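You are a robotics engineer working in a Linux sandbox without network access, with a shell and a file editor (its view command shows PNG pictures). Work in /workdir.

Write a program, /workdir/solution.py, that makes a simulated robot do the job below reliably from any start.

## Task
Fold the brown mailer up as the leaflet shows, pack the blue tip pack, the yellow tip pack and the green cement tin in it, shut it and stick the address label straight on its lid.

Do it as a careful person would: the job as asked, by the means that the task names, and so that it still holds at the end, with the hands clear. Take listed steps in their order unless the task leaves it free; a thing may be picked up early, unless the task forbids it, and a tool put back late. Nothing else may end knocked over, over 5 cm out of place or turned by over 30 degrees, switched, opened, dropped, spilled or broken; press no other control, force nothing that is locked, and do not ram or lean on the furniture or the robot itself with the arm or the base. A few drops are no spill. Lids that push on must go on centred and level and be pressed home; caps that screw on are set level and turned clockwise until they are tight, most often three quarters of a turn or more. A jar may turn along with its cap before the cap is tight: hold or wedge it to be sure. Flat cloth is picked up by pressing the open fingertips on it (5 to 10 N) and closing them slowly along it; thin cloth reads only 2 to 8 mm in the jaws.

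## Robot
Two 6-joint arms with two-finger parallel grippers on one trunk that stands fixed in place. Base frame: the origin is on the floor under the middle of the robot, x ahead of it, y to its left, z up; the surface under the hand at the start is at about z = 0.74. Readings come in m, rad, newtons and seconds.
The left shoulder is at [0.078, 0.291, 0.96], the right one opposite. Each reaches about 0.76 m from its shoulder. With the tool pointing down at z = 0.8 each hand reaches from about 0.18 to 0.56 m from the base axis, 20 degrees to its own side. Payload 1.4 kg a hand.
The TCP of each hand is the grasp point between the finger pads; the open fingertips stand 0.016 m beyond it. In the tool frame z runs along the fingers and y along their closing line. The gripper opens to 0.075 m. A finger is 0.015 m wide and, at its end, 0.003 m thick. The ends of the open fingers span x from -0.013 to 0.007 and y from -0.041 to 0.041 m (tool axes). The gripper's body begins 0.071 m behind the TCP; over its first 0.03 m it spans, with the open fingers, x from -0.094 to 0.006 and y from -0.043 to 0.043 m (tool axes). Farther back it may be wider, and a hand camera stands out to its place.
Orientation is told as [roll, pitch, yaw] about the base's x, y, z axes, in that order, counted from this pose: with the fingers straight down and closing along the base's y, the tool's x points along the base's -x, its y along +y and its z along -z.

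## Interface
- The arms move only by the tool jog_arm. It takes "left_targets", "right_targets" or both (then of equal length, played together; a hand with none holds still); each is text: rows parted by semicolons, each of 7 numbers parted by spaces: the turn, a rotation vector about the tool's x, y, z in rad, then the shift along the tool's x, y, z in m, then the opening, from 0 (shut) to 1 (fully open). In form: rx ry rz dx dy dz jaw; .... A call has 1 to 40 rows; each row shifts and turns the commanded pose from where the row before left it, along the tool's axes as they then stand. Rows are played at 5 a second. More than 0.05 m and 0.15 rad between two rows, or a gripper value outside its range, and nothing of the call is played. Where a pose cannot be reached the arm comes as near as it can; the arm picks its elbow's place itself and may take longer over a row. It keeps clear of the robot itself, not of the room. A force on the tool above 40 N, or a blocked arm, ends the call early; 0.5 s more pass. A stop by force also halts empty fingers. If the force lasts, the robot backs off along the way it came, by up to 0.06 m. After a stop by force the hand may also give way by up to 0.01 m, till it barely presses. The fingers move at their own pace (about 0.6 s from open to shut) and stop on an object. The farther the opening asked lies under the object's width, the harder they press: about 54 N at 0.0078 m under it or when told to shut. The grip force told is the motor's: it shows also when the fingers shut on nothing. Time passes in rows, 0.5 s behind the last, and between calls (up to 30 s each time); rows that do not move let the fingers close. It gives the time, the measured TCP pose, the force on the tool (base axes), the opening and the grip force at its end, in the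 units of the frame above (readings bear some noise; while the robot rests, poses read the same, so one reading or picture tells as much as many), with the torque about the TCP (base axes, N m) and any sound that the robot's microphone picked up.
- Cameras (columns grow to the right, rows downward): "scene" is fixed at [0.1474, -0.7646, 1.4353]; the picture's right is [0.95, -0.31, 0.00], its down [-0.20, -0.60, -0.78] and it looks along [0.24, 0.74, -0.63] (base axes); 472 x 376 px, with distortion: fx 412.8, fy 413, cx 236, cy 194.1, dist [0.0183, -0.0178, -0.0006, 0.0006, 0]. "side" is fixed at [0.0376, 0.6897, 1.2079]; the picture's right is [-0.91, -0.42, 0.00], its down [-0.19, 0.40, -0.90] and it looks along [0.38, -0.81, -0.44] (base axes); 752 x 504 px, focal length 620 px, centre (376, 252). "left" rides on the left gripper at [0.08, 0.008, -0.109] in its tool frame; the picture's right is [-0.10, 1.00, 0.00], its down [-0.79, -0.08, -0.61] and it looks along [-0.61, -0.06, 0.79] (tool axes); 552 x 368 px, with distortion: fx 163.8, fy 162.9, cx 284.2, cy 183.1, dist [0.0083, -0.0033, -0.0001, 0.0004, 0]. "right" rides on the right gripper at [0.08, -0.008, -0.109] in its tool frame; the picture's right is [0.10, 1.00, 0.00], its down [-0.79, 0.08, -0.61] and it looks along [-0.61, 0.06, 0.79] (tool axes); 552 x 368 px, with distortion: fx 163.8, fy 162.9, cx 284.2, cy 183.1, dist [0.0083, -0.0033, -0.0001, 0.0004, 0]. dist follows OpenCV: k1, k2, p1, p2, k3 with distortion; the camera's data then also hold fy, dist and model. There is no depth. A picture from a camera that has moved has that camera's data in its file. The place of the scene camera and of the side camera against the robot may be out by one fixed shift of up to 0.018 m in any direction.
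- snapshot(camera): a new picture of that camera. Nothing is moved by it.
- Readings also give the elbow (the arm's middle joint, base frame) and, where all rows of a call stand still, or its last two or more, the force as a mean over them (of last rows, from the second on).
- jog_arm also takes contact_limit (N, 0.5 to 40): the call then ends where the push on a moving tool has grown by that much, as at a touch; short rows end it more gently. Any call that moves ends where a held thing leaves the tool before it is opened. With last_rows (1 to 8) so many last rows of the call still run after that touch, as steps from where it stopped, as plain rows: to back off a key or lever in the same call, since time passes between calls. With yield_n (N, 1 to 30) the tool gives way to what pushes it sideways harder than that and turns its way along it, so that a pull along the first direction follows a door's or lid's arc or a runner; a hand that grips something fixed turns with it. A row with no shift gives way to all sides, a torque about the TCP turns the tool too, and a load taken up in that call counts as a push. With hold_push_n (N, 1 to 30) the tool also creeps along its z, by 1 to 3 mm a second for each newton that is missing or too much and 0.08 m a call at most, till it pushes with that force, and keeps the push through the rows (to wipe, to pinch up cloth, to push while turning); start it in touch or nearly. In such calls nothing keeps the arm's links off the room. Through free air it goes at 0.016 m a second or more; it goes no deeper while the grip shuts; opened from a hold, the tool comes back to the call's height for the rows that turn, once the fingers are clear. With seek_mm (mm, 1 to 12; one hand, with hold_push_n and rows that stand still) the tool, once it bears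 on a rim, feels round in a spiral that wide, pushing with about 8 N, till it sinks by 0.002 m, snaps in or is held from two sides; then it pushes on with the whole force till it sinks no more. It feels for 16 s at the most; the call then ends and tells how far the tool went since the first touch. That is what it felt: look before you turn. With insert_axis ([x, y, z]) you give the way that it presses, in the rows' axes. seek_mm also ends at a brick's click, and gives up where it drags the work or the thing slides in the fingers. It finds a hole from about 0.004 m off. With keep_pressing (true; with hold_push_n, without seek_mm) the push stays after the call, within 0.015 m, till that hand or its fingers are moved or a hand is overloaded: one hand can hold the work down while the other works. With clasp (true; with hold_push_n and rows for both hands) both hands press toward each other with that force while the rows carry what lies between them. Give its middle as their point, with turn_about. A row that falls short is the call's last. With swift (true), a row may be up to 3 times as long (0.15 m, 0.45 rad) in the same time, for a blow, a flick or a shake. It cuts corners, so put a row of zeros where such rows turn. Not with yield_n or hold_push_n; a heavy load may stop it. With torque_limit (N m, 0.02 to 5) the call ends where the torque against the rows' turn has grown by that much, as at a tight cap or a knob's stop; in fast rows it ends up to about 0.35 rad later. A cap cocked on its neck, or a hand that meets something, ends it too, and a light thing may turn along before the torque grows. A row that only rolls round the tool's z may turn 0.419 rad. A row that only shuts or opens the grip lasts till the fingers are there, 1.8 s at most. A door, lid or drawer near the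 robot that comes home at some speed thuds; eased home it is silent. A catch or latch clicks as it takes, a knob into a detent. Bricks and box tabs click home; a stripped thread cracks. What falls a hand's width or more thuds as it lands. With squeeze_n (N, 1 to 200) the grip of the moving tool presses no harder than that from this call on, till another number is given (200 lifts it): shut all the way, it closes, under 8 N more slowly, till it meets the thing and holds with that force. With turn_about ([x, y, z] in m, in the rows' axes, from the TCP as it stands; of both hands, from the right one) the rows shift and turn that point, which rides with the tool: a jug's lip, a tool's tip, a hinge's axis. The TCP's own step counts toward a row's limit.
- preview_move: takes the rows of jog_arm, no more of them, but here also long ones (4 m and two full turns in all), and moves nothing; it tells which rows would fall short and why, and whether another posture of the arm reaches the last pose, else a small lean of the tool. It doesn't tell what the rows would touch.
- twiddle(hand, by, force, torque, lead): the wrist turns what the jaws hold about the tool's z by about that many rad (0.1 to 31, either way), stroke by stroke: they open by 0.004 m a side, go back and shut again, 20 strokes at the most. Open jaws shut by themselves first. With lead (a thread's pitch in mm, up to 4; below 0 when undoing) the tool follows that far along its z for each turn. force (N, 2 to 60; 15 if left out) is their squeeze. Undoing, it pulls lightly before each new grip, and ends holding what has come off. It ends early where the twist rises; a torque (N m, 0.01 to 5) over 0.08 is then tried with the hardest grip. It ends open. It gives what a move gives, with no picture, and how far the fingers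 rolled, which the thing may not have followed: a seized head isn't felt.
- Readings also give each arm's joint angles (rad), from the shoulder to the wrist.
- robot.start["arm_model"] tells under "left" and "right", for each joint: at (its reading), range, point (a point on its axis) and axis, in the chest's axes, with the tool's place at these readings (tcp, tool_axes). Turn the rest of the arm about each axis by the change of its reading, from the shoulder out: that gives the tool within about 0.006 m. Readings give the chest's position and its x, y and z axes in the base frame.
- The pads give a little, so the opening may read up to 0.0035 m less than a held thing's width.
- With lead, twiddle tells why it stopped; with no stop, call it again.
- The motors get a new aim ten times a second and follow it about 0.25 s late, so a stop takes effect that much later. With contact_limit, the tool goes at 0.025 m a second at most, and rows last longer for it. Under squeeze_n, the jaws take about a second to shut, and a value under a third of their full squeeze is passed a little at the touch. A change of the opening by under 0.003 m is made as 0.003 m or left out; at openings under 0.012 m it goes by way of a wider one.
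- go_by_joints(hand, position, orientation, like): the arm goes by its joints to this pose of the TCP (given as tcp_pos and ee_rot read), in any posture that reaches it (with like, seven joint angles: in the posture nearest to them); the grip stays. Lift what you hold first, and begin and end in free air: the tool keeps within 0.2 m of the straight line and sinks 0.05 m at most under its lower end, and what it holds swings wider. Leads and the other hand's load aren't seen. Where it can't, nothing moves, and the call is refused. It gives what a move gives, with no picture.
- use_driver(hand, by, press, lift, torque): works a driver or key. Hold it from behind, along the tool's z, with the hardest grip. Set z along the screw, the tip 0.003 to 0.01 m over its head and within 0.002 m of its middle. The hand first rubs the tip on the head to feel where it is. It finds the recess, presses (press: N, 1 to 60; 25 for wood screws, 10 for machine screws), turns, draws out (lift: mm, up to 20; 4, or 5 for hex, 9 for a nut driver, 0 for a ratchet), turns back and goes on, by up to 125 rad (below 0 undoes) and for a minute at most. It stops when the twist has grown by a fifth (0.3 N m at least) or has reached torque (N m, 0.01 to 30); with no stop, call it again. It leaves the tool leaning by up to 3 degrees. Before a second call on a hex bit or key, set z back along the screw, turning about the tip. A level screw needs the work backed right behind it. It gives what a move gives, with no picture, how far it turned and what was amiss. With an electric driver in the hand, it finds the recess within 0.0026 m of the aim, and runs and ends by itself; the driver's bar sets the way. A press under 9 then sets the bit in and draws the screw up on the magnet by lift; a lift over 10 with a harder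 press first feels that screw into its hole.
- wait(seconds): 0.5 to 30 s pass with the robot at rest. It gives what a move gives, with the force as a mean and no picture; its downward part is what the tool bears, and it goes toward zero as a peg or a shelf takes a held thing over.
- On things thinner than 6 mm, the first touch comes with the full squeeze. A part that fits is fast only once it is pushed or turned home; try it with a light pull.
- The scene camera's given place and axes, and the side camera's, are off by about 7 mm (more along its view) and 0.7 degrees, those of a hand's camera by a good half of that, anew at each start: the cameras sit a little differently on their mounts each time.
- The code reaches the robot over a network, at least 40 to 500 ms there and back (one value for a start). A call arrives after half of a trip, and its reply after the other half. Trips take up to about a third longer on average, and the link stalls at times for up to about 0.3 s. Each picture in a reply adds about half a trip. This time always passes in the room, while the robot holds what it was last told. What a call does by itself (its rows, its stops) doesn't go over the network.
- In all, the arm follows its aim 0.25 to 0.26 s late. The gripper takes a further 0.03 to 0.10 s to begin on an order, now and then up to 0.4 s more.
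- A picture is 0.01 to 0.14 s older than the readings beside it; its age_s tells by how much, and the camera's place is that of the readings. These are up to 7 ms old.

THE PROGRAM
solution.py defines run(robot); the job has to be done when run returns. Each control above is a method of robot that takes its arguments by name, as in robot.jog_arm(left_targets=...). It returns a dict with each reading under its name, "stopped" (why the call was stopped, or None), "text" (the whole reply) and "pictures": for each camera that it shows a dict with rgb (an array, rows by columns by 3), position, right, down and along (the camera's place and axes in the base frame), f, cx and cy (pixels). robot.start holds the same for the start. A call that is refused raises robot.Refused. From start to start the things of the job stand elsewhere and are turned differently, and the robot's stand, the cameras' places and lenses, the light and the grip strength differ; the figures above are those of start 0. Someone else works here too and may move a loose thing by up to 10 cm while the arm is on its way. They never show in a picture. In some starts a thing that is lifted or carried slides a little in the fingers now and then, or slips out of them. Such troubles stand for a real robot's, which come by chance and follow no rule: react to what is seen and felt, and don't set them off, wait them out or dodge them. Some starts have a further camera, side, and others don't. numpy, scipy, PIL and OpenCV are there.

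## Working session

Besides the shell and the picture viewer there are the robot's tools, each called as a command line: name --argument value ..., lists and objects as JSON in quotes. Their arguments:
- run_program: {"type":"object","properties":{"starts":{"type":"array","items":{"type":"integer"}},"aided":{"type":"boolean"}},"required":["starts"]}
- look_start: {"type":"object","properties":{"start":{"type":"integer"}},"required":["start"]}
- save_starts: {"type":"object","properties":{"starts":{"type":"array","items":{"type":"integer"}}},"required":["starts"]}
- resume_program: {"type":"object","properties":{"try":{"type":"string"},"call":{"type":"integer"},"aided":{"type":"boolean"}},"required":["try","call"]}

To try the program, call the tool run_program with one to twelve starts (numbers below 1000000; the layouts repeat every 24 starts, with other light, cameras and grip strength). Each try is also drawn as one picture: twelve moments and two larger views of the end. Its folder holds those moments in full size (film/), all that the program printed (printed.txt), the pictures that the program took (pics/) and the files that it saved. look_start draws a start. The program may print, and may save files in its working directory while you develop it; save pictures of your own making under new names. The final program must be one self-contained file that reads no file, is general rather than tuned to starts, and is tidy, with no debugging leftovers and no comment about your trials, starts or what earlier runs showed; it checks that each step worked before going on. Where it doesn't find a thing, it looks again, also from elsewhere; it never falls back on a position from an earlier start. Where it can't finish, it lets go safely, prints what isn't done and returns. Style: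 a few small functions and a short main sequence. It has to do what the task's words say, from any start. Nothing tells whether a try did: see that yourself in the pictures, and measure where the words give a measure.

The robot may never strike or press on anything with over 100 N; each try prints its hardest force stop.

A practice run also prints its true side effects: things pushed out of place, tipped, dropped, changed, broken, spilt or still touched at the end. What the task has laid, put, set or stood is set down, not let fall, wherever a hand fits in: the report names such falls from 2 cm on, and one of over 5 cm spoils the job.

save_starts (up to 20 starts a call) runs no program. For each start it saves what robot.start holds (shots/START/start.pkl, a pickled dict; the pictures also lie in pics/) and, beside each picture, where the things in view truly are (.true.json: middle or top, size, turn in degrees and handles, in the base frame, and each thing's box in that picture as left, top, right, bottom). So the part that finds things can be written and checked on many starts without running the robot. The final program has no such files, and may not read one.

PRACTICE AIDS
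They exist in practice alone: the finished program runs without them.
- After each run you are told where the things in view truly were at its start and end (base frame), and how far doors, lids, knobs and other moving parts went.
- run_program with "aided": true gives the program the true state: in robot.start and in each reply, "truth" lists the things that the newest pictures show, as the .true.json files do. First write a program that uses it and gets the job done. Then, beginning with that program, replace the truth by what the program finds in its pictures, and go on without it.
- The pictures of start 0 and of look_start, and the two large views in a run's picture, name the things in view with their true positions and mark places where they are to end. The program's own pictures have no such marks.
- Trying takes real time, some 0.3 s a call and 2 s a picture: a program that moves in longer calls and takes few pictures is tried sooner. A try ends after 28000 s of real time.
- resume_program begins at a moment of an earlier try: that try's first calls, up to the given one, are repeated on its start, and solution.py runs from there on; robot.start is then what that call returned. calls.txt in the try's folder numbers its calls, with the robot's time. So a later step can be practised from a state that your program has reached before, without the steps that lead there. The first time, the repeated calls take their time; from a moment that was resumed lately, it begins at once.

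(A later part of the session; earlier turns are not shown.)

```bash
cd /workdir && cat src/e_move.py tools/lib4.py
```

```text
# ---------------------------------------------------------------- moving

NONE = np.zeros(3)
DOWN = np.diag([-1., 1, -1])
HEEL, TOE, PALM = TIP + .006 * U, TIP - .006 * U, np.array([.006, 0, -.057])
OTHER = {'left': 'right', 'right': 'left'}
FINGERS = np.flatnonzero(HAND[:, 2] > -.045)
TIPS = np.flatnonzero(HAND[:, 2] > -.01)
Option = namedtuple('Option', 'index grade cost true told margins')


class Failed(Exception):
    """A step did not work out."""


class Aim:
    """Where a point of a hand is to be in the mailer's frame, and the force it is to exert there.
    With finger -1 or 1, the point rides on that finger."""

    def __init__(self, p, R, jaw=0., force=NONE, point=TIP, finger=0):
        self.p, self.R, self.jaw, self.force = np.array(p, float), R, jaw, np.array(force, float)
        self.point, self.finger = point, finger

    @property
    def spot(self):
        return self.point + V * self.finger * self.jaw / 2

    @property
    def tcp(self):
        return self.p - self.R @ self.spot

    def but(self, **changes):
        return Aim(**{**vars(self), **changes})

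    def by(self, shift, **changes):
        return self.but(p=self.p + shift, **changes)

    def on(self, point, finger=0):
        """The same pose, told by another point of the hand."""
        same = self.but(point=point, finger=finger)
        return same.by(self.tcp - same.tcp)

    def moved(self, R, t):
        return self.but(p=R @ self.p + t, R=R @ self.R, force=R @ self.force)

    def turned(self, point, axis, degrees):
        R = turn(axis, degrees)
        return self.moved(R, point - R @ point)

    def toward(self, end, step, push):
        """Aims on the straight way to another one, at most a step and a change of force apart."""
        start = self.on(end.point, end.finger)
        spin = log(start.R.T @ end.R)
        n = int(max(norm(end.p - start.p) / step, norm(spin) / .1, norm(end.force - start.force) / push,
                    abs(end.jaw - start.jaw) / .02) - 1e-6) + 1
        return [Aim(start.p + (end.p - start.p) * k, start.R @ exp(spin * k), start.jaw + (end.jaw - start.jaw) * k,
                    start.force + (end.force - start.force) * k, end.point, end.finger) for k in np.arange(1, n + 1) / n]


def graded(margins, ample):
    """A score for margins: the worst one counts most, and none counts beyond what is ample."""
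    share = np.minimum(margins / ample, 1)
    return share.min(-1) + .1 * share.mean(-1)


class Mover:
    """Drives the soft arms. It needs arms, pose (the mailer's frame), angles and obstacles."""
    AMPLE = np.array([.2, .01, .01, .01, .02])

    def __init__(self, robot):
        self.robot, self.last = robot, robot.start
        self.command, self.goal, self.wanted, self.jaws = {}, {}, {}, {}

    def joints(self, hand):
        return np.array(self.last[hand + '_joint angles'])[JOINTS]

    def resume(self):
        """Takes the commands up from where the hands are."""
        for hand in HANDS:
            R = Rotation.from_euler('xyz', self.last[hand + '_ee_rot']).as_matrix() @ DOWN
            self.command[hand] = np.array(self.last[hand + '_tcp_pos']), R
            self.wanted[hand] = self.joints(hand)
            jaw = self.goal[hand].jaw if hand in self.goal else OPEN
            self.goal[hand] = Aim(*self.arms[hand].true(self.joints(hand))[:2], jaw, point=NONE)

    def aim(self, hand):
        """The hand's last aim."""
        R, t = self.pose
        return self.goal[hand].moved(R.T, -R.T @ t)

    def felt(self, hand):
        """The last aim as it came true: where the hand has got to and what force it exerts."""
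        arm, goal, q = self.arms[hand], self.goal[hand], self.joints(hand)
        give = arm.effort(np.tile(q, (3, 1)), np.eye(3), goal.spot).T / (GAIN * FRICTION)[:, None]
        force = goal.force + np.linalg.lstsq(give, (self.wanted[hand] - q) / FRICTION, rcond=None)[0]
        tcp, R = arm.true(q, arm.effort(q, force, goal.spot))[:2]
        return goal.but(p=tcp + R @ goal.spot, R=R, force=force).moved(self.pose[0].T, -self.pose[0].T @ self.pose[1])

    def solve(self, hand, aims):
        """Readings and joint torques for aims."""
        R, t = self.pose
        tcp, axes_, force, spot = (np.array([getattr(a, k) for a in aims]) for k in ('tcp', 'R', 'force', 'spot'))
        q, effort = self.arms[hand].readings(tcp @ R.T + t, R @ axes_, force @ R.T, spot)
        return q, effort * bearable(effort)[:, None]

    def holding(self, hand):
        return self.goal[hand].force[2] < -12

    def move(self, step=.02, push=6, squeeze=None, brace=False, **ways):
        """Takes one hand or both along straight lines through their aims.
        With brace, the hand that holds the mailer down pushes back as hard as the other one pushes."""
        paths, plans = {}, {}
        for hand, way in ways.items():
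            paths[hand] = aims = [self.aim(hand)]
            for end in way if isinstance(way, list) else [way]:
                aims += aims[-1].toward(end, step, push)
            if brace and self.holding(OTHER[hand]):
                hold = self.aim(OTHER[hand])
                paths[OTHER[hand]] = [hold.but(force=[*-.8 * a.force[:2], hold.force[2]]) for a in aims]
        for hand, aims in paths.items():
            q, effort = self.solve(hand, aims)
            if self.arms[hand].slack(q[1:]).min() < -.04:
                raise Failed(f'the {hand} hand cannot reach')
            rub, commands = np.zeros(6), []
            for change, command in zip(np.diff(q, axis=0), (q + effort / GAIN)[1:]):
                rub = np.where(abs(change) > 5e-4 if hand in ways else False, np.sign(change) * FRICTION, rub)
                commands.append(command + rub)
            plans[hand] = commands, [a.jaw for a in aims[1:]], q[-1], aims[-1]
        self.play(plans, **{'squeeze_n': squeeze} if squeeze else {})

    def play(self, plans, **limits):
        """Sends joint commands as rows of the tool's poses."""
        rows = {}
        for hand, (commands, jaws, self.wanted[hand], end) in plans.items():
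            arm, (p0, R0), rows[hand] = self.arms[hand], self.command[hand], []
            commands = np.clip(commands, np.maximum(arm.low + .005, [-9, -9, CRANK + .05, -9, -9, -9]), arm.high - .005)
            for p, R, jaw in zip(*arm.chain(commands)[:2], jaws):
                spin = log(R0.T @ R)
                n = int(max(norm(p - p0) / .048, norm(spin) / .145)) + 1
                rows[hand] += [[*spin / n, *(R0 @ exp(spin * k / n)).T @ (p - p0) / n, min(jaw / OPEN, 1)] for k in range(n)]
                p0, R0 = p, R
            self.command[hand], self.goal[hand] = (p0, R0), end.moved(*self.pose)
        count = max(map(len, rows.values()))
        for first in range(0, count, 40):
            padded = {hand: (r + [[0] * 6 + r[-1][6:]] * count)[first:min(first + 40, count)] for hand, r in rows.items()}
            self.last = self.robot.jog_arm(**{hand + '_targets': ';'.join(' '.join(f'{x:.6f}' for x in row) for row in r)
                                              for hand, r in padded.items()}, **limits)
            if self.last['stopped'] or 'out of reach' in self.last['text']:
                self.resume()
                raise Failed(f'a move was cut short: {self.last["stopped"] or "out of reach"}')

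    def follow(self, hand, at, marks, limit=10):
        """Tracks the aims at(mark) of a fold, and learns on the way how hard the card resists."""
        ahead = lambda m: unit(at(m + .5).p - at(m - .5).p)
        along, across = 0, NONE
        for before, mark in zip(marks, marks[1:]):
            self.move(**{hand: [at(m).but(force=at(m).force + along * ahead(m) + across) for m in ((before + mark) / 2, mark)]},
                      brace=True)
            extra = self.felt(hand).force - at(mark).force
            self.trace('step', round(mark), self.tell(hand))
            if norm(extra) > limit:
                raise Failed('the card is jammed')
            along = extra @ ahead(mark)
            across = .5 * (extra - along * ahead(mark))

    # ---- finding room for the hands

    def margins(self, hand, q, jaws, states, touch=()):
        """For readings [..., step, joint]: the margins to joint ends, table, stand, card and other things."""
        R, t = self.pose
        centres, radii = self.arms[hand].balls(q, jaws)
        local, n = (centres - t) @ R, len(HAND)
        card = np.full(q.shape[:-1], 1.)
        for k, state in enumerate(states):
            step = k if len(states) > 1 else slice(None)
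            for name, gaps in card_gaps(local[..., step, :, :], radii, {**self.angles, **state}).items():
                card[..., step] = np.minimum(card[..., step], np.delete(gaps, FINGERS if name in touch else [], -1).min(-1))
        return np.stack([self.arms[hand].slack(q), np.delete(centres[..., 2] - radii, TIPS, -1).min(-1) - TABLE,
                         (np.maximum(centres[..., :n, 0] - .17, centres[..., :n, 2] - .85) - radii[:n]).min(-1),
                         card, gap_between((centres, radii), self.obstacles)], -1)

    def rank(self, hand, options, states, touch=(), keep=12):
        """The best of some options, each a cost and a list of aims: score, aims, true and commanded spheres."""
        arm, (costs, ways) = self.arms[hand], zip(*options)
        q, effort = (x.reshape(len(ways), -1, 6) for x in self.solve(hand, [a for way in ways for a in way]))
        able = np.flatnonzero(np.minimum(arm.slack(q), arm.slack(q + effort / GAIN) + .1).min(1) > 0)
        if not len(able):
            raise Failed(f'the {hand} hand cannot reach')
        jaws = np.array([[a.jaw for a in way] for way in ways])
        steps = np.arange(max(len(states), q.shape[1])) % q.shape[1]
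        margins = self.margins(hand, q[able][:, steps], jaws[able][:, steps], states, touch).min(1)
        grades, costs = graded(margins, self.AMPLE), np.array(costs)[able]
        return [Option(k, grades[i], costs[i], arm.balls(q[k], jaws[k]), arm.balls((q + effort / GAIN)[k], OPEN), margins[i])
                for i in np.argsort(costs - grades)[:keep] for k in [able[i]]]

    def pair(self, first, second):
        """The indices of the two ranked options, one for each hand, that go best together."""
        def score(a, b):
            gap = min(gap_between(a.true, b.true).min(), gap_between(a.told, b.told).min())
            return min(a.grade, b.grade, 1.1 * (gap - .01) / .02) + .1 * (a.grade + b.grade) - a.cost - b.cost
        a, b = max(product(first, second), key=lambda both: score(*both))
        self.margin = a.margins, b.margins, gap_between(a.true, b.true).min().round(3), gap_between(a.told, b.told).min().round(3)
        return a.index, b.index

    def travel(self, hand, aim):
        """Takes a hand through free air to an aim, by the joints and around what is in the way."""
        arm, other = self.arms[hand], OTHER[hand]
        start, end = self.wanted[hand], self.solve(hand, [aim.but(force=NONE)])[0][0]
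        if arm.slack(end) < -.02:
            raise Failed(f'the {hand} hand cannot reach')
        blocked = [self.arms[other].balls(q, OPEN) for q in (self.joints(other), self.arms[other].joints(*self.command[other]))]
        random, share = np.random.default_rng(0), np.linspace(0, 1, 7)[:, None]
        for count, spread in (1, 0), (40, .3), (150, .6):
            vias = start + (end - start) * np.array([[.3], [.7]]) + spread * np.array([.6, .7, .7, 1, 1, 1]) * (
                random.normal(size=(count, 1, 6)) + .4 * random.normal(size=(count, 2, 6)))
            nodes = np.concatenate([np.tile(start, (count, 1, 1)), vias, np.tile(end, (count, 1, 1))], 1)
            q = (nodes[:, :-1, None] + np.diff(nodes, axis=1)[:, :, None] * share).reshape(count, -1, 6)
            balls = arm.balls(q, OPEN)
            gap = np.minimum(*(gap_between(balls, b) for b in blocked)) - .01
            low = (balls[0][..., 2] - balls[1]).min(-1) - TABLE
            margins = np.dstack([self.margins(hand, q, aim.jaw, [{}]), gap, low])
            ample = np.array([.1, .03, .02, .03, .04, .03, .035])
            need = np.minimum(np.minimum(margins[0, 0], margins[0, -1]), ample * [0, 1, 1, 1, 1, 1, 1])
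            lack = np.maximum((need - margins) / np.maximum(need, ample / 3), .1).max(1)
            best = (lack.max(1) + .03 * abs(np.diff(nodes, axis=1)).max(2).sum(1)).argmin()
            if lack[best].max() < .2:
                break
        self.trace('travel', hand, count, lack[best], margins[best].min(0))
        commands = [q for a, b in zip(nodes[best], nodes[best, 1:]) for q in np.linspace(a, b, int(abs(b - a).max() / .11) + 2)[1:]]
        self.play({hand: (commands, [aim.jaw] * len(commands), end, aim.but(force=NONE))})


import os, pickle, time, itertools
np.set_printoptions(precision=3,suppress=True,linewidth=200)
def notes(r):
    return ' // '.join(l for l in r['text'].split('\n') if l and not l.startswith(('t:','left_','right_','chest','left joints','right joints','stops so far')))
def truth(r,name):
    for t in r.get('truth',[]):
        if t['name']==name: return t
def pname(n):
    n=n[13:]
    return {'front wall':'front','back wall':'back'}.get(n) or n.replace(' wall top',' top').replace(' wall','').replace('lid wing','wing').replace('tuck flap','tuck').replace('lid tuck','tuck')
def tangles(r): return {pname(t['name']):t['now'] for t in r.get('truth',[]) if 'now' in t}
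def short(n): return ''.join(w[0] for w in n.split())
def mm(v): return np.round(np.array(v)*1e3).astype(int).tolist()
class Count:
    def __init__(s,r,n): s.r=r; s.n=n; s.start=r.start; s.Refused=getattr(r,'Refused',Exception)
    def __getattr__(s,name):
        def f(**k):
            s.n+=1; r=getattr(s.r,name)(**k)
            if name!='snapshot' and notes(r): print('NOTE',s.n,notes(r)[:160])
            return r
        return f
class Bot(Mover):
    verbose=False
    def __init__(s,robot,start,ck=None):
        cal=pickle.load(open('/workdir/ck/cal.pkl','rb')); s.start=start; s.dry=isinstance(robot,Fake)
        Mover.__init__(s,Count(robot,0)); s.angles={}; s.obstacles=np.array([[0,0,9.]]),np.array([0.])
        if ck: s.am,s.command,goal,s.wanted,s.robot.n,s.pose,s.angles=pickle.load(open('/workdir/ck/'+ck+'.pkl','rb')); s.goal={h:Aim(**g) for h,g in goal.items()}
        else: s.am=robot.start['arm_model']
        s.arms={h:Arm(s.am[h],np.array([0,0,.96]),cal[start,h][:12]) for h in HANDS}
        s.shown=dict(s.angles)
        if not ck: s.resume(); s.see(robot.start)
    def joints(s,h): return s.wanted[h] if s.dry and h in s.wanted else Mover.joints(s,h)
    def see(s,r,pose=True):
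        t=truth(r,'brown mailer')
        if t and pose: s.pose=turn(Z,t['yaw']),np.array([*t['centre'][:2],.74])
        s.angles.update(tangles(r)); return t and (t['centre'],t['yaw'],t['tilt'])
    def look(s,*cams,pose=True,tag=''):
        if s.dry: return
        a={}; m=None
        for c in cams:
            r=s.robot.snapshot(camera=c); m=s.see(r,pose) or m; a.update(tangles(r))
            os.makedirs('views',exist_ok=True)
            pickle.dump(dict(cam=c,pic=r['pictures'][c],truth=r.get('truth'),q={h:s.joints(h) for h in HANDS},felt={h:vars(s.felt(h)) for h in HANDS},pose=s.pose,angles=dict(s.angles),width={h:s.last[h+'_width'] for h in HANDS},start=s.start),open('views/%03d.pkl'%s.robot.n,'wb'))
        old=getattr(s,'shown',{}); ch={k:v for k,v in a.items() if abs(v-old.get(k,0))>1.5}; s.shown={**old,**ch}
        print(tag,' '.join('%s=%g'%(short(k),v) for k,v in sorted(ch.items())),m if m!=getattr(s,'m',0) else ''); s.m=m
    def tell(s,h):
        f=s.felt(h); return '%s %s d%s F%s'%(h[0],mm(f.p),mm(f.p-s.aim(h).p),f.force.round(1).tolist())
    def trace(s,*a):
        if s.verbose if a[0]=='step' else a[0]!='travel' or a[3].max()>.4: print(*a)
    def follow(s,hand,at,angles,*a,**k):
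        try: Mover.follow(s,hand,at,angles,*a,**k)
        finally: print(' follow',round(angles[-1]),s.tell(hand))
    def save(s,name):
        pickle.dump((s.am,s.command,{h:vars(g) for h,g in s.goal.items()},s.wanted,s.robot.n,s.pose,s.angles),open('/workdir/ck/'+name+('_dry' if s.dry else '')+'.pkl','wb')); print('CK',name,s.robot.n)
def guard(f):
    def g(robot):
        try: f(robot)
        except Failed as e: print('FAILED',e)
    return g
class Fake:
    "dry run: no physics"
    def __init__(s,start):
        import json,glob
        s.start=pickle.load(open(f'/workdir/shots/{start}/start.pkl','rb')); s.start['truth']=[t for f in glob.glob(f'/workdir/shots/{start}/pics/*.true.json') for t in json.load(open(f))['things']]; s.start.update(text='',stopped=None)
    def __getattr__(s,n): return lambda **k:s.start
def staged(start,first,last,*stages):
    "stages: (name, f); resumes from the checkpoint named first"
    @guard
    def run(robot):
        names=[n for n,f in stages]; dry=isinstance(robot,Fake)
        b=Folder(robot,start,first)
        for n,f in stages[names.index(first)+1 if first else 0:]:
            f(b); b.save(n)
            if n==last: break
    return run
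def D(b,**k):
    if b.dry: b.angles.update({n.replace('_',' '):a for n,a in k.items()})
```

```bash
cd /workdir && cat src/f_steps.py exp/s.py
```

```text
# ---------------------------------------------------------------- folding

ON_BASE = [(abs(u) * 2, (u, v)) for u, v in product((-.06, -.03, 0, .03, .06), (-.02, .01, .04))]
ON_BACK = [(abs(u) * 2, (u, .1)) for u in (-.06, -.04, -.02, 0, .02, .04, .06)]


def steps(start, end, size):
    return np.linspace(start, end, int(abs(end - start) / size) + 2)


def flap(name):
    """A panel and all that hang on it."""
    return [name] + [part for child, panel in PANELS.items() if panel.parent == name for part in flap(child)]


def pad_on(name, angles, along, flip, tilt, angle, lean, depth=0., jaw=.03):
    """The pad of the rear finger behind a flap's free edge, its tip reaching by depth past that edge."""
    hinge, axis, way, up = crease(name, angles, 0)
    out, face = crease(name, angles, angle)[2:]
    leaning = turn(-axis, lean)
    R = leaning @ turn(way, tilt) @ axes(-up, axis * flip)
    corner = TIP - .006 * U * np.sign(np.round(R[:, 0] @ leaning @ up, 3))
    down = -leaning @ up if face @ leaning @ up > 0 else -out
    edge = hinge + axis * along + out * PANELS[name].reach() - face * CARD / 2
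    return Aim(edge + depth * down, R, jaw, point=corner, finger=np.sign(R[:, 1] @ way))


def pinch_on(name, point, inward, flip, slant, angles):
    """Shut fingertips at a point of a panel, given on the flat blank; they point inward, turned by slant."""
    R, t = fold(angles)[name]
    return Aim(R @ [*point, CARD / 2] + t, R @ turn(Z, slant) @ axes(inward, np.cross(Z, inward) * flip), point=TIP)


class Folder(Bot):
    def stands(self, hand, spots, brace):
        """Ways for a hand to press the mailer down with both fingertips, each as hard as the soft arm may."""
        arm, (R, t) = self.arms[hand], self.pose
        costs, aims = [], []
        for (cost, spot), tilt, swing, flip in product(spots, (12, 28, 42), range(-120, 121, 30), (0, 180)):
            out = turn(Z, swing) @ unit(((t - arm.foot) @ R + [*spot, 0]) * [1, 1, 0])
            hand_axes = axes(out * np.sin(rad(tilt)) - Z * np.cos(rad(tilt)), -out) @ turn(Z, flip)
            costs.append(cost)
            aims.append(Aim([*spot, CARD], hand_axes, .03, brace - 25 * Z, TOE if flip else HEEL))
        q = self.solve(hand, aims)[0]
        forces = np.maximum(25 * np.minimum(*(bearable(arm.effort(q, R @ f - 25 * Z)) for f in (NONE, 1.3 * brace))), 13)
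        slacks = arm.slack(self.solve(hand, [aim.by(Z * .05) for aim in aims])[0])
        return [(cost + (25 - f) / 40, [aim.but(force=brace - f * Z)])
                for cost, aim, f, slack in zip(costs, aims, forces, slacks) if slack > 0]

    def leave(self, hand, height=.05):
        """Takes a pressing hand off the mailer."""
        if self.holding(hand):
            slack = self.aim(hand).but(force=NONE)
            self.move(**{hand: [slack, slack.by(Z * height)]})

    def park(self, hand):
        """Puts a hand up on its own side."""
        self.leave(hand)
        R, t = self.pose
        home = Aim([.3, .3 * self.arms[hand].side, .98], axes(U * .3 - Z, -U), self.goal[hand].jaw)
        self.travel(hand, home.moved(R.T, -R.T @ t))

    def approach(self, hand, aim):
        """Travels to an aim, once the other hand has made room for it."""
        other = OTHER[hand]
        there = self.arms[hand].balls(self.solve(hand, [aim])[0][0], aim.jaw)
        busy = self.holding(other) or self.goal[other].jaw == 0
        if not busy and gap_between(there, self.arms[other].balls(self.joints(other), OPEN)) < .04:
            self.park(other)
        self.leave(hand)
        self.travel(hand, aim)

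    def team(self, hand, options, states, touch, spots, brace=NONE):
        """Picks one of the options for a hand's work, and has the other hand hold the mailer down for it."""
        other = OTHER[hand]
        work = self.rank(hand, options, states, touch, keep=40)
        stands = self.stands(other, spots, brace)
        held = self.aim(other).but(force=brace + self.aim(other).force * Z)
        if self.holding(other):
            stands += [(cost - .25, [held]) for cost, spot in spots if norm(held.p[:2] - spot) < .015]
        choice, stand = self.pair(work, self.rank(other, stands, states, keep=60))
        stand = stands[stand][1][0]
        self.trace('team', hand, mm(stand.p), round(stand.force[2]), stand.R[:, 2].round(1), self.margin[0][:4], self.margin[1][:4], *self.margin[2:])
        if stand is not held:
            self.leave(hand)
            self.approach(other, stand.by(Z * .05, force=NONE))
            self.move(**{other: [stand.by(Z * h, force=NONE) for h in (.008, .004, .001, -.001)] + [stand.but(force=stand.force * Z)]})
        return choice

    def pick(self, hand, options, states, touch, beside=None):
        """Picks one of the options for a hand's work next to the other hand."""
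        other = self.rank(OTHER[hand], [(0, [beside or self.aim(OTHER[hand])])], [{}])[0]._replace(grade=1.1)
        choice = self.pair(self.rank(hand, options, states, touch, keep=40), [other])[0]
        self.trace('pick', hand, choice, self.margin[0][:4], *self.margin[2:])
        return choice

    def pads(self, name, alongs, fuss=1):
        """Places along a flap's edge and turns of the hand, with their costs."""
        return [(cost + fuss * abs(tilt) / 300, partial(pad_on, name, dict(self.angles), along, flip, tilt))
                for (cost, along), flip, tilt in product(alongs, (1, -1), (0, -12, 12, -24, 24, -36, 36))]

    def pry(self, hand, name, alongs, spots, angle=45, push=6.5):
        """Lifts a flap off the table by the friction of a pad on its edge, until its crease takes a set."""
        def at(pad, a):
            way, face = crease(name, self.angles, a)[2:]
            return pad(a, 5 - .3 * a, jaw=.045).but(force=(-way + .3 * face * min(1, a / 14)) * push)
        pads, out = self.pads(name, alongs, 6), crease(name, self.angles, 0)[2]
        pad = pads[self.team(hand, [(cost, [at(pad, 0), at(pad, angle)]) for cost, pad in pads],
                             [{name: 0}, {name: angle}], flap(name), spots, 4 * out)][1]
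        self.trace('pry', name, pad.args[2:])
        start = pad(0, 5, jaw=.045)
        self.approach(hand, start.by(out * .01 + Z * .03))
        self.move(**{hand: [start.by(out * .006 + Z * .004), start.by(out * .005, force=-3 * Z)]}, step=.01, push=1.5)
        floor = Z * self.felt(hand).p[2]
        ramp = (.004, 1, 1.5), (.002, 2, 1), (0, 3, 1), (0, 3, 10), (0, push, 10)
        self.move(**{hand: [start.by(floor + out * d, force=-inward * out - down * Z) for d, inward, down in ramp]}, push=1.5, brace=True)
        self.move(**{hand: [at(pad, a).by(floor) for a in steps(0, angle, 3)]}, step=.006, push=1.5, brace=True)
        self.trace('pried', self.tell(hand))
        end = self.aim(hand).but(force=NONE)
        self.move(**{hand: [end.by(out * .008), end.by(out * .03 + Z * .015)]}, brace=True)
        self.look(hand, pose=name != 'base')

    def get_behind(self, hand, at, start, out):
        behind = at(start).by(out * .02)
        self.approach(hand, behind.by(Z * .04))
        self.move(**{hand: [behind, at(start)]}, step=.01)

    def sweeping(self, pad, a):
        aim = pad(a, np.interp(a, [15, 60, 120, 165], [25, 20, 5, 3]), .013)
        return aim.by(Z * max(.002 - aim.p[2], 0))

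    def overbend(self, hand, name, alongs, spots, angle=176):
        """Pushes a flap that stands off the table over onto its neighbour, and lets it come back upright."""
        start, out = self.angles[name], crease(name, self.angles, 0)[2]
        pads, marks = self.pads(name, alongs), np.linspace(start, angle, 6)
        at = partial(self.sweeping, pads[self.team(hand, [(cost, [self.sweeping(pad, a) for a in marks]) for cost, pad in pads],
                                                   [{name: a} for a in marks], flap(name), spots, 3 * out)][1])
        self.trace('overbend', name, at.args[0].args[2:])
        self.get_behind(hand, at, start, out)
        self.follow(hand, at, steps(start, angle, 14), 14); self.look(hand, pose=False)
        self.move(**{hand: [at(a) for a in steps(angle, angle * .44, 10)]}, brace=True)
        self.move(**{hand: at(angle * .44).by(out * .005 + Z * .04)})
        self.angles[name] = angle * .5

    def turn_ear(self, hand):
        """Pinches an ear of the standing front wall and turns it in, far past square, so that it stays in."""
        s, ear = SIDES[hand], hand + ' front ear'
        state = lambda a: {'front': self.angles['front'] + 5, ear: a}

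        def at(flip, slant, a):
            return pinch_on(ear, (s * .128, -.111), V, flip, slant, state(a))
        marks, ways = np.linspace(10, 157, 5), list(product((1, -1), range(-30, 31, 10)))
        options = [(abs(slant) / 200, [at(flip, slant, a) for a in marks]) for flip, slant in ways]
        at = partial(at, *ways[self.team(hand, options, [state(a) for a in marks], [ear, 'front'], ON_BASE + ON_BACK)])
        self.trace('ear', at.args)
        up = -at(10).R[:, 2]
        self.approach(hand, at(10).by(up * .04, jaw=.035))
        self.move(**{hand: [at(10).but(jaw=.035), at(10)]}, step=.01)
        self.trace('pinch', self.last[hand + '_width'], self.tell(hand))
        self.move(**{hand: [at(a) for a in steps(10, 157, 10)]}); self.trace('turned', self.tell(hand)); self.look(hand, pose=False)
        self.move(**{hand: [at(a) for a in steps(157, 85, 10)] + [at(85).but(jaw=.025), at(85).by(-at(85).R[:, 2] * .04, jaw=.025)]})
        self.angles[ear] = 82

    def start_front(self, hand, spots):
        """Gets a fingertip under a raised front ear, lifts the front wall by the ear's root and sets the ear flat again."""
        s, ear = SIDES[hand], hand + ' front ear'

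        def at(pad, a):
            out, face = crease('front', {}, a)[2:]
            return pad(a, np.interp(a, [20, 85], [28, 8]), .006).but(
                force=-out * np.interp(a, [40, 85], [3, 0]) + face * np.interp(a, [0, 14, 40], [0, 4, 2.5]))

        def pinched(pad, a):
            hinge, axis = crease(ear, {'front': 85})[:2]
            return pad(85, 5, .013, CARD).on(TIP).by(s * .011 * U, jaw=0).turned(hinge, axis, a)
        pads = self.pads('front', [(0, -s * .104)], 20)
        options = [(cost, [at(pad, 5), at(pad, 50), pinched(pad, -30)]) for cost, pad in pads]
        pad = pads[self.team(hand, options, [{}, {'front': 50}, {'front': 85}], ['front', ear], spots, -3 * V)][1]
        entry = pad(0, 30).by(s * .022 * U + Z * .003)
        self.approach(hand, entry.by(-V * .01 + Z * .03))
        self.move(**{hand: entry.by(-V * .006)}, step=.01)
        entry = entry.by(Z * (entry.p[2] - self.felt(hand).p[2]))
        self.move(**{hand: [entry.by(V * .005, force=2 * V), entry.by(V * .005 - s * .021 * U, force=3 * V - s * 3 * U + Z)]},
                  step=.005, push=1, brace=True)
        self.trace('wedged', self.tell(hand))
        self.follow(hand, partial(at, pad), [5, 12, 22, 35, 50, 67, 85])
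        self.move(**{hand: [pinched(pad, 0).but(jaw=.02), pinched(pad, 0)]}, step=.006, brace=True)
        self.trace('pinch', self.last[hand + '_width'], self.tell(hand))
        self.move(**{hand: [pinched(pad, a) for a in (-10, -20, -30)]}); self.look(hand)
        self.move(**{hand: [pinched(pad, -10), pinched(pad, -10).but(jaw=.04), pinched(pad, -10).by(Z * .035, jaw=.04)]})

    def start_side(self, hand, spots):
        """Pushes a raised inner wall upright, pinches it and lifts the outer wall by it."""
        s, top, outer = SIDES[hand], hand + ' top', hand + ' outer'
        start = sum(self.angles[hand + part] for part in (' outer', ' top', ' inner'))
        state = lambda a, b: {outer: a, top: b - a, hand + ' inner': 0}

        def lifted(pad, a, upright=90):
            hinge = crease(top, {outer: a})[0]
            return pad(upright, 90 - upright, .018, CARD).on(TIP).by(hinge - PANELS[top].hinge, jaw=0)
        pads = [(cost, partial(pad_on, top, {}, *pad.args[2:])) for cost, pad in self.pads(top, [(0, 0)], 3)]
        options = [(cost, [self.sweeping(pad, start), lifted(pad, 0), lifted(pad, 88)]) for cost, pad in pads]
        pad = pads[self.team(hand, options, [state(0, start), state(0, 90), state(88, 90)], flap(outer), spots, 3 * s * U)][1]
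        self.trace('side', pad.args[2:])
        self.get_behind(hand, partial(self.sweeping, pad), start, s * U)
        self.follow(hand, partial(self.sweeping, pad), steps(start, 88, 16))
        self.move(**{hand: [lifted(pad, 5).but(jaw=.015), lifted(pad, 5)]}, step=.01, squeeze=200, brace=True)
        self.trace('pinch', self.last[hand + '_width'], self.tell(hand)); self.look(hand, pose=False)
        self.follow(hand, partial(lifted, pad), steps(5, 88, 14)); self.look(hand, pose=False)
        end = lifted(pad, 50, 70)
        self.move(**{hand: [lifted(pad, 70, 80), end, end.but(jaw=.05), end.by(-end.R[:, 2] * .04, jaw=.05)]}, brace=True)
        self.angles.update(state(44, 55))

    def swung(self, grip, angle, weight=6):
        """A grip on a back ear, given for the upright wall, with the wall at this angle; it presses the base down."""
        aim = grip.turned(PANELS['back'].hinge, U, angle - 90)
        moment = np.interp(angle, [0, 15, 35], [0, .36, .22])
        under = np.array([aim.p[0], PANELS['back'].hinge[1] - moment / weight, aim.p[2]])
        return aim.on(aim.R.T @ (under - aim.tcp)).but(force=-weight * Z)

    def pinch(self, hand, aim, squeeze=200, jaw=.03):
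        """Comes in along the fingers and shuts them."""
        aim = aim.on(TIP).but(force=NONE)
        self.approach(hand, aim.by(-aim.R[:, 2] * .055, jaw=jaw))
        self.move(**{hand: [aim.but(jaw=jaw), aim.but(jaw=0)]}, step=.012, squeeze=squeeze)
        self.trace('pinch', self.last[hand + '_width'], self.tell(hand))

    def let_go(self, hand, jaw=.03, back=.055):
        aim = self.felt(hand).on(TIP).but(force=NONE)
        self.move(**{hand: [aim, aim.but(jaw=jaw), aim.by(-aim.R[:, 2] * back, jaw=jaw)]})

    def start_back(self, hand, angle=48):
        """Pinches a standing back ear and swings the back wall half way up by it."""
        s, ear = SIDES[hand], hand + ' back ear'
        self.park(OTHER[hand])
        grips = [Aim([s * .095, .034, .033], turn(U, 90 + tilt) @ axes(-Z, -V)) for tilt in range(-10, 16, 5)]
        marks = np.linspace(0, angle, 4)
        grip = grips[self.pick(hand, [(k / 50, [self.swung(g, a) for a in marks]) for k, g in enumerate(grips)],
                               [{'back': a} for a in marks], [ear, 'back'])]
        self.pinch(hand, self.swung(grip, 0))
        self.move(**{hand: [self.swung(grip, a, 5) for a in steps(0, angle, 4)]})
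        self.trace('swung', self.tell(hand))
        self.angles['back'] = angle

    def hold_walls(self, hand):
        """Takes the back wall over by its other ear and swings it upright, till the fingers' edge lies on the front ear
        and so holds the front wall too, which the other hand has pushed upright."""
        s, other, start = SIDES[hand], OTHER[hand], self.angles['back']
        corner = np.array([s * .095, -.0035, .057])
        grip = Aim(corner, turn(U, 47) @ axes(-Z, -V), point=HEEL - .038 * Z).turned(PANELS['back'].hinge, U, 2)
        grip = grip.turned(np.array([s * .095, .0563, 0]), s * Z, (90 - self.angles[hand + ' front ear']) / 2)
        self.pinch(hand, self.swung(grip, start))
        self.let_go(other)
        self.move(**{hand: [self.swung(grip, a) for a in steps(start, 72, 5)]})
        self.angles['back'] = 72
        self.look(other)
        pads, start = self.pads('front', [(0, s * u) for u in (.04, .055, .07)]), self.angles['front']
        at = partial(self.sweeping, pads[self.pick(other, [(cost, [self.sweeping(pad, a) for a in (start, 91)]) for cost, pad in pads],
                                                   [{}, {'front': 91, 'back': 88}], ['front'], self.swung(grip, 88))][1])
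        self.get_behind(other, at, start, -V)
        self.follow(other, at, [start, 84, 93, 93])
        self.move(**{hand: [self.swung(grip, a) for a in steps(72, 86, 5)]})
        self.move(**{hand: [self.swung(grip, a, 10) for a in (88, 90)]}); self.trace('landed', self.tell(hand))
        self.move(**{other: [at(91).by(-V * .02), at(91).by(-V * .02 + Z * .04)]})
        self.angles.update(back=88, front=89)

    def roll(self, hand):
        """Pushes a side flap up and over the ears, squeezes its inner wall against the outer one and presses it home."""
        s, parts = SIDES[hand], flap(hand + ' outer')
        bent = self.angles[parts[1]] + self.angles[parts[2]]

        def state(a):
            outer = min(a - bent, 90)
            top = np.interp(a - outer, [0, 45, 180], [0, 12, 85])
            return dict(zip(parts, (outer, top, a - outer - top)))

        def at(v, tilt, a):
            R, t = fold(state(a))[parts[2]]
            point = R @ [s * .202, v, -np.interp(a, [150, 200], [.003, 0])] + t
            lean = np.interp(a, [60, 100, 190, 245], [48, 28, 20, 0])
            hand_axes = turn(s * V, lean) @ turn(U, tilt) @ axes(-Z, -V)
            jaw = np.interp(a, [120, 150], [0, 1]) * (np.interp(a, [170, 195, 260], [.12, .104, .1]) - s * point[0]) / np.cos(rad(lean))
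            return Aim(point, hand_axes, np.clip(jaw, 0, OPEN), R @ U * s * np.interp(a, [120, 160], [0, 2.5]),
                       finger=-s * np.sign(hand_axes[0, 1]))
        start = self.angles[parts[0]] + bent
        marks, ways = np.linspace(start, 265, 8), list(product((-.005, .005, .015), range(25, 41, 5)))
        options = [(abs(v - .015) * 3, [at(v, tilt, a) for a in marks]) for v, tilt in ways]
        at = partial(at, *ways[self.pick(hand, options, [state(a) for a in marks], parts + [hand + ' front ear', hand + ' back ear'])])
        self.get_behind(hand, at, start, s * U)
        for first, last in (start, 120), (120, 150), (150, 180), (180, 215), (215, 250):
            self.follow(hand, at, steps(first, last, 17), 20); self.look(hand, pose=False)
        self.move(**{hand: self.aim(hand).on(TIP).but(jaw=0, force=NONE)}, squeeze=12)
        self.trace('squeezed', self.last[hand + '_width'], self.tell(hand)); self.look(hand, pose=False)
        grip = at(270).on(PALM)
        home = grip.but(p=[self.felt(hand).p[0], (grip.on(TIP).p - .073 * grip.R[:, 2] + .006 * grip.R[:, 0])[1], .076], jaw=0, force=NONE)
        self.move(**{hand: [self.aim(hand).but(jaw=.014), home.by(Z * .012, jaw=.014)]}, step=.008)
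        self.move(**{hand: home.by(Z * .003)}, step=.003, squeeze=5)
        for push in 12, 22, 32:
            self.move(**{hand: home.but(force=-push * Z)}, push=4)
            self.trace('press', self.last[hand + '_width'], self.tell(hand)); self.look(hand, pose=False)
        self.move(**{hand: home.by(Z * .01)})
        self.angles.update(state(270))

    def drag(self, yaw, centre):
        """Slides the flat blank to a new place with a fingertip of each hand."""
        R, t = self.pose
        spin = (yaw - deg(log(R)[2]) + 180) % 360 - 180
        spots = np.array([[.135, 0, CARD], [.118, .09, CARD], [.118, -.09, CARD]])
        spot = spots[abs(unit(spots) @ (turn(Z, spin / 2) @ R)[0]).argmin()]
        ways = {}
        for hand, s in SIDES.items():
            on = spot * [s, s, 1]
            places = [t + ([*centre, TABLE] - t) * k + turn(Z, spin * k) @ R @ on for k in np.linspace(0, 1, 6)]
            out = unit((places[3] - self.arms[hand].foot) * [1, 1, 0])
            pull = [3 * unit(b - a) for a, b in zip(places, places[1:])]
            ways[hand] = [Aim(p, axes(.3 * out - Z, -out), force=f - 6 * Z, point=HEEL).moved(R.T, -R.T @ t)
                          for p, f in zip(places, [NONE] + pull)]
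            self.approach(hand, ways[hand][0].by(Z * .04, force=NONE))
        self.move(**{hand: [way[0].but(force=NONE), *way] for hand, way in ways.items()}, step=.01, push=3)
        self.trace('drag', self.tell('left'), self.tell('right'))
        self.move(**{hand: way[-1].by((way[-1].p - self.felt(hand).p) * [1, 1, 0]) for hand, way in ways.items()})
        self.trace('drag', self.tell('left'), self.tell('right'))
        self.move(**{hand: [way[-1].but(force=NONE), way[-1].by(Z * .06, force=NONE)] for hand, way in ways.items()})


NEAR=[(abs(u+.03)*2,(u,v)) for u,v in product((-.07,-.05,-.03),(-.035,-.015))]
def s_drag(b): b.drag(-90,(.418,0)); b.look('scene')
def s_ear(b): b.pry('right','right front ear',[(0,-.012),(.05,0)],NEAR,42); D(b,right_front_ear=17)
def s_start(b):
    b.start_front('right',NEAR); b.look('right','side'); D(b,front=20)
    if b.angles['front']<10: raise Failed('flat')
def s_over(b): b.verbose=True; b.overbend('right','front',[(abs(u)*2,u) for u in(-.07,-.05,-.03,.03,.05,.07)],ON_BASE,148); b.look('right','side','scene'); b.verbose=False
def s_fe(b):
    for h in 'right','left': b.turn_ear(h); b.look(h,'side')
REAR=[(abs(u)*2+(v<.06)*.05,(u,v)) for u,v in product((-.07,-.05,-.03,0,.03,.05,.07),(.035,.09))]
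MID=[(abs(u)*2+abs(v)*3,(u,v)) for u,v in product((-.06,-.03,0,.03,.06),(0,.02))]
def side(b,h):
    s=SIDES[h]; ear=h+' back ear'; n=h+' outer'
    b.pry(h,ear,[(0,s*.008)],REAR,50); D(b,**{ear:22})
    b.overbend(h,ear,[(0,s*.008)],REAR); b.look(h)
def flap_up(b,h):
    b.pry(h,h+' top',[(0,0),(.1,.025),(.1,-.025)],MID,55); D(b,**{h+' top':22})
    b.start_side(h,MID); b.look(h,'side')
def s_back(b): b.start_back('right'); b.look('left','side')
def s_hold(b): b.hold_walls('left'); b.look('right','side')
def s_roll(b): b.verbose=False; b.roll('right'); b.look('right'); b.move(right=b.aim('right').but(jaw=.03)); b.look('right','side')
STAGES=[('d',s_drag),('a',s_ear),('b',s_start),('c',s_over),('e',s_fe),('f',lambda b:side(b,'left')),('g',lambda b:side(b,'right')),('i',lambda b:flap_up(b,'right')),('j',lambda b:flap_up(b,'left')),('h',s_back),('l',s_hold),('k',s_roll)]
```

resume_program --try "runs/067_start11" --call 246 --aided true

```text
start 11: the program ran to its end; ended at 528 s after 51 calls; force stops 0; side effects: parcel left front ear is still touched; parcel left back ear is still touched; picture: runs/071_start11/film.png
truly, at the start (base frame, m): brown mailer middle [0.421, -0.001, 0.741], turned -98.0 degrees; blue tip pack middle [0.369, 0.274, 0.749], turned -116.0 degrees; brown mailer inside top [0.425, -0.001, 0.743], turned -98.0 degrees; yellow tip pack middle [0.551, 0.285, 0.749], turned 166.0 degrees; green cement tin middle [0.632, 0.184, 0.748], turned 66.0 degrees; address label middle [0.54, -0.367, 0.815], turned -99.0 degrees; brown mailer right front ear middle [0.313, -0.107, 0.741], turned to -0.0 degrees (shut 90.0, open 0.0); brown mailer right outer wall middle [0.402, -0.135, 0.741], turned to -0.0 degrees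 (shut 90.0, open 0.0); brown mailer right wall top middle [0.396, -0.174, 0.741], turned to 0.0 degrees (shut 90.0, open 0.0); brown mailer right inner wall middle [0.391, -0.213, 0.741], turned to 0.0 degrees (shut 90.0, open 0.0); brown mailer front wall middle [0.329, 0.012, 0.741], turned to -0.0 degrees (shut 90.0, open 0.0); brown mailer right back ear middle [0.495, -0.133, 0.741], turned to 0.0 degrees (shut 90.0, open 0.0); brown mailer back wall middle [0.513, -0.014, 0.741], turned to -0.0 degrees (shut 90.0, open 0.0); brown mailer left front ear middle [0.347, 0.131, 0.741], turned to -0.0 degrees (shut 90.0, open 0.0); brown mailer right lid wing middle [0.587, -0.139, 0.741], turned to 0.0 degrees (shut 90.0, open 0.0); brown mailer left outer wall middle [0.439, 0.133, 0.741], turned to -0.0 degrees (shut 90.0, open 0.0)
truly, at the end (base frame, m): brown mailer middle [0.418, 0.0, 0.743], turned -92.0 degrees; blue tip pack middle [0.362, 0.277, 0.749], turned -122.0 degrees; brown mailer inside top [0.422, 0.0, 0.744], turned -92.0 degrees; yellow tip pack middle [0.551, 0.285, 0.749], turned 166.0 degrees; green cement tin middle [0.632, 0.184, 0.748], turned 66.0 degrees; address label middle [0.54, -0.367, 0.815], turned -99.0 degrees; brown mailer left back ear middle [0.453, 0.095, 0.776], turned to 87.5 degrees (shut 90.0, open 0.0); brown mailer right back ear middle [0.445, -0.097, 0.778], turned to 86.4 degrees (shut 90.0, open 0.0); brown mailer right outer wall middle [0.413, -0.13, 0.761], turned to 28.3 degrees (shut 90.0, open 0.0); brown mailer right front ear middle [0.371, -0.096, 0.785], turned to 82.6 degrees (shut 90.0, open 0.0); brown mailer left outer wall middle [0.424, 0.129, 0.761], turned to 32.1 degrees (shut 90.0, open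 0.0); brown mailer left front ear middle [0.38, 0.1, 0.782], turned to 83.8 degrees (shut 90.0, open 0.0); brown mailer left wall top middle [0.425, 0.163, 0.782], turned to 3.4 degrees (shut 90.0, open 0.0); brown mailer right wall top middle [0.411, -0.165, 0.781], turned to 6.5 degrees (shut 90.0, open 0.0); brown mailer left lid wing middle [0.477, 0.113, 0.869], turned to 0.0 degrees (shut 90.0, open 0.0); brown mailer left inner wall middle [0.426, 0.187, 0.813], turned to 19.4 degrees (shut 90.0, open 0.0)
truly, parts that move: brown mailer right front ear turns from 90 (shut) to 0 (open) degrees: -0 at the start, -0 to 88.5 on the way, 82.6 at the end; brown mailer right outer wall turns from 90 (shut) to 0 (open) degrees: -0 at the start, -0 to 38.3 on the way, 28.3 at the end; brown mailer right wall top turns from 90 (shut) to 0 (open) degrees: 0 at the start, 0 to 6.5 on the way, 6.5 at the end; brown mailer right inner wall turns from 90 (shut) to 0 (open) degrees: 0 at the start, 0 to 21.3 on the way, 21.3 at the end; brown mailer front wall turns from 90 (shut) to 0 (open) degrees: -0 at the start, -0 to 87.8 on the way, 73.7 at the end; brown mailer right back ear turns from 90 (shut) to 0 (open) degrees: 0 at the start, 0 to 90.9 on the way, 86.4 at the end; brown mailer back wall turns from 90 (shut) to 0 (open) degrees: -0 at the start, -0 to 90.2 on the way, 90.2 at the end; brown mailer left front ear turns from 90 (shut) to 0 (open) degrees: -0 at the start, -0 to 85.9 on the way, 83.8 at the end
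pinch 0.0021 l [-96, 56, 43] d[1, -1, -3] F[-0.1, -0.1, 0.8]
 lbe=86.3 ([0.421, 0.0, 0.741], -91.0, 0)
pick right 38 [0.789 0.081 0.103 0.014] 0.061 0.053
 follow 93 r [73, -56, 59] d[3, -1, -1] F[-0.5, 1.7, -0.7]
landed l [-97, 36, 54] d[3, 2, -1] F[-0.6, -1.8, -8.5]
 b=90.1 lbe=84.6 lo=32.1 ([0.424, -0.001, 0.742], -89.0, 0)
CK l 261
pick right 1 [0.651 0.074 0.09  0.009] 0.073 0.081
 follow 120 r [89, -5, 104] d[0, 0, 0] F[-0.4, 0.5, -1.0]
 lbe=86.9 ri=21.3 ([0.42, 0.001, 0.741], -92.0, 0)
 follow 150 r [71, -3, 102] d[-6, 2, 5] F[-1.2, 0.8, -1.5]
 ro=28.3 
 follow 180 r [67, -7, 82] d[-4, -2, -1] F[-0.5, 0.5, -1.3]
  
 follow 215 r [72, -9, 62] d[0, -4, -4] F[-0.2, 0.4, -1.1]
  
 follow 250 r [82, -9, 49] d[0, -4, -5] F[0.3, -0.3, 0.5]
  
squeezed 0.0023 r [94, -7, 51] d[2, -2, -3] F[0.0, -0.3, 1.2]
  ([0.42, 0.001, 0.742], -92.0, 0)
press 0.0029 r [95, -47, 72] d[2, 0, -4] F[-0.1, -1.5, -8.9]
 rbe=87.2 rfe=86.5 ([0.42, 0.001, 0.741], -92.0, 0)
press 0.003 r [96, -47, 68] d[2, 0, -8] F[0.5, -2.6, -16.2]
 ro=23.8 
press 0.003 r [98, -49, 65] d[4, -2, -11] F[0.6, -2.5, -24.7]
 ro=21.7 
 lbe=88.8 lfe=85.9 rfe=84.6 ro=24 ([0.417, 0.0, 0.744], -93.0, 2)
 lfe=83.9 rfe=82.6 ro=28.3 ([0.418, 0.0, 0.743], -92.0, 1)
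CK k 297
```

View /workdir/runs/071_start11/film.png

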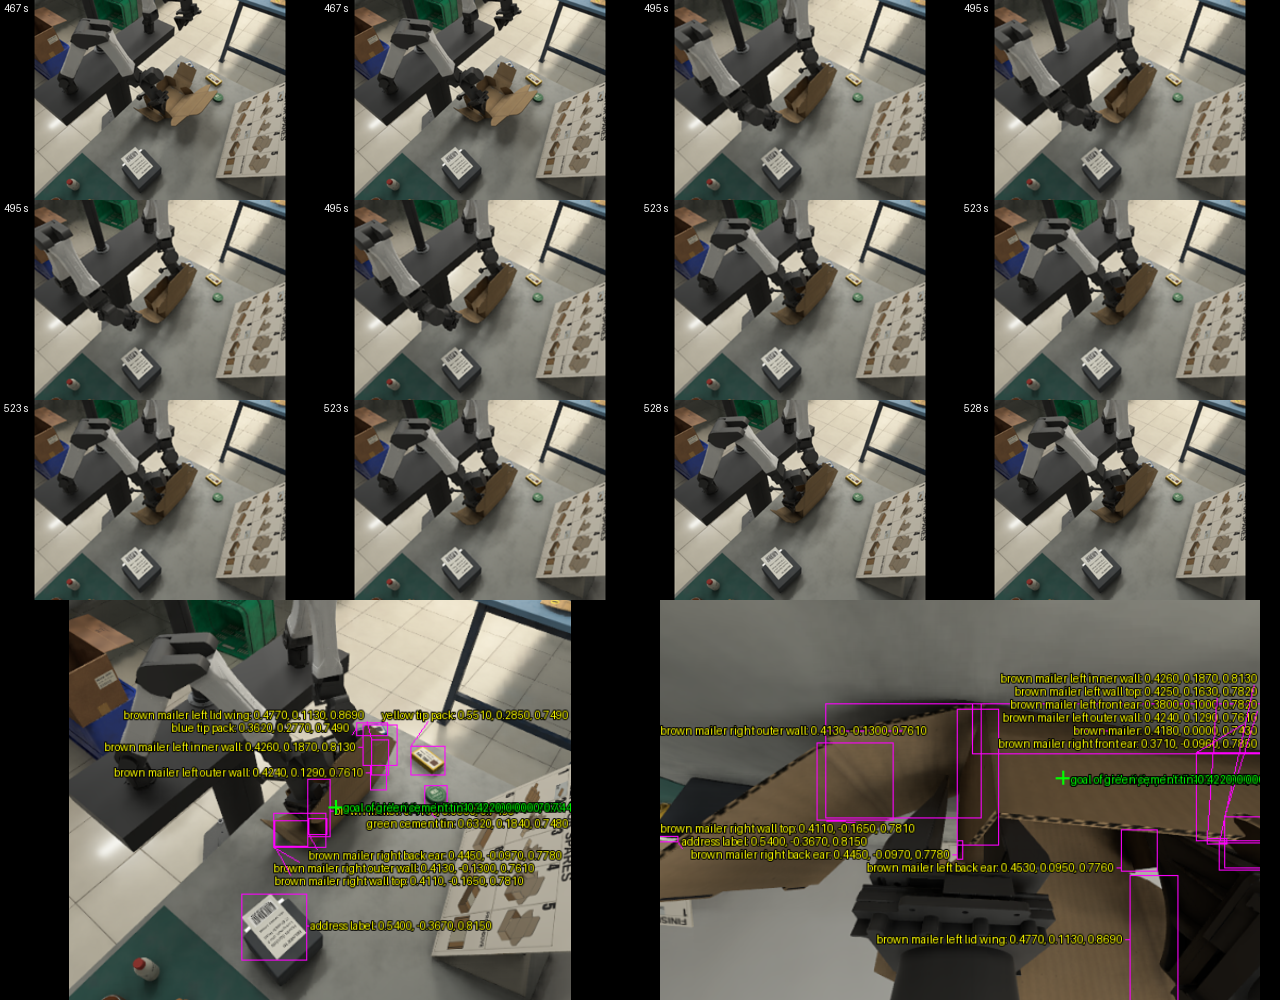

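```bash
cd /workdir && ls runs/071_start11/ runs/071_start11/pics runs/071_start11/views; sed -n 246,275p runs/071_start11/calls.txt | cut -c1-150
```

```text
runs/071_start11/:
calls.txt
film
film.png
pics
printed.txt
solution.py
views

runs/071_start11/pics:
300_side.json
300_side.png
305_right.json
305_right.png
314_right.json
314_right.png
315_side.json
315_side.png
323_right.json
323_right.png
326_right.json
326_right.png
329_right.json
329_right.png
333_right.json
333_right.png
337_right.json
337_right.png
339_right.json
339_right.png
343_right.json
343_right.png
346_right.json
346_right.png
348_right.json
348_right.png
350_right.json
350_right.png
352_right.json
352_right.png
353_side.json
353_side.png

runs/071_start11/views:
251.pkl
260.pkl
261.pkl
268.pkl
271.pkl
274.pkl
278.pkl
282.pkl
284.pkl
288.pkl
290.pkl
292.pkl
294.pkl
296.pkl
297.pkl
246 466.7 s snapshot
247 469.4 s jog_arm
248 472.2 s jog_arm
249 474.3 s jog_arm
250 476.1 s jog_arm
251 476.2 s snapshot
252 481.2 s jog_arm
253 483.1 s jog_arm
254 484.1 s jog_arm
255 485.2 s jog_arm
256 486.2 s jog_arm
257 487.6 s jog_arm
258 488.7 s jog_arm
259 490.1 s jog_arm
260 490.2 s snapshot
261 490.4 s snapshot
262 495.2 s jog_arm
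263 497.1 s jog_arm
264 498.3 s jog_arm
265 499.4 s jog_arm
266 500.4 s jog_arm
267 501.5 s jog_arm
268 501.7 s snapshot
269 502.8 s jog_arm
270 503.8 s jog_arm
271 504.0 s snapshot
272 505.1 s jog_arm
273 506.7 s jog_arm
274 506.8 s snapshot
275 507.9 s jog_arm
```

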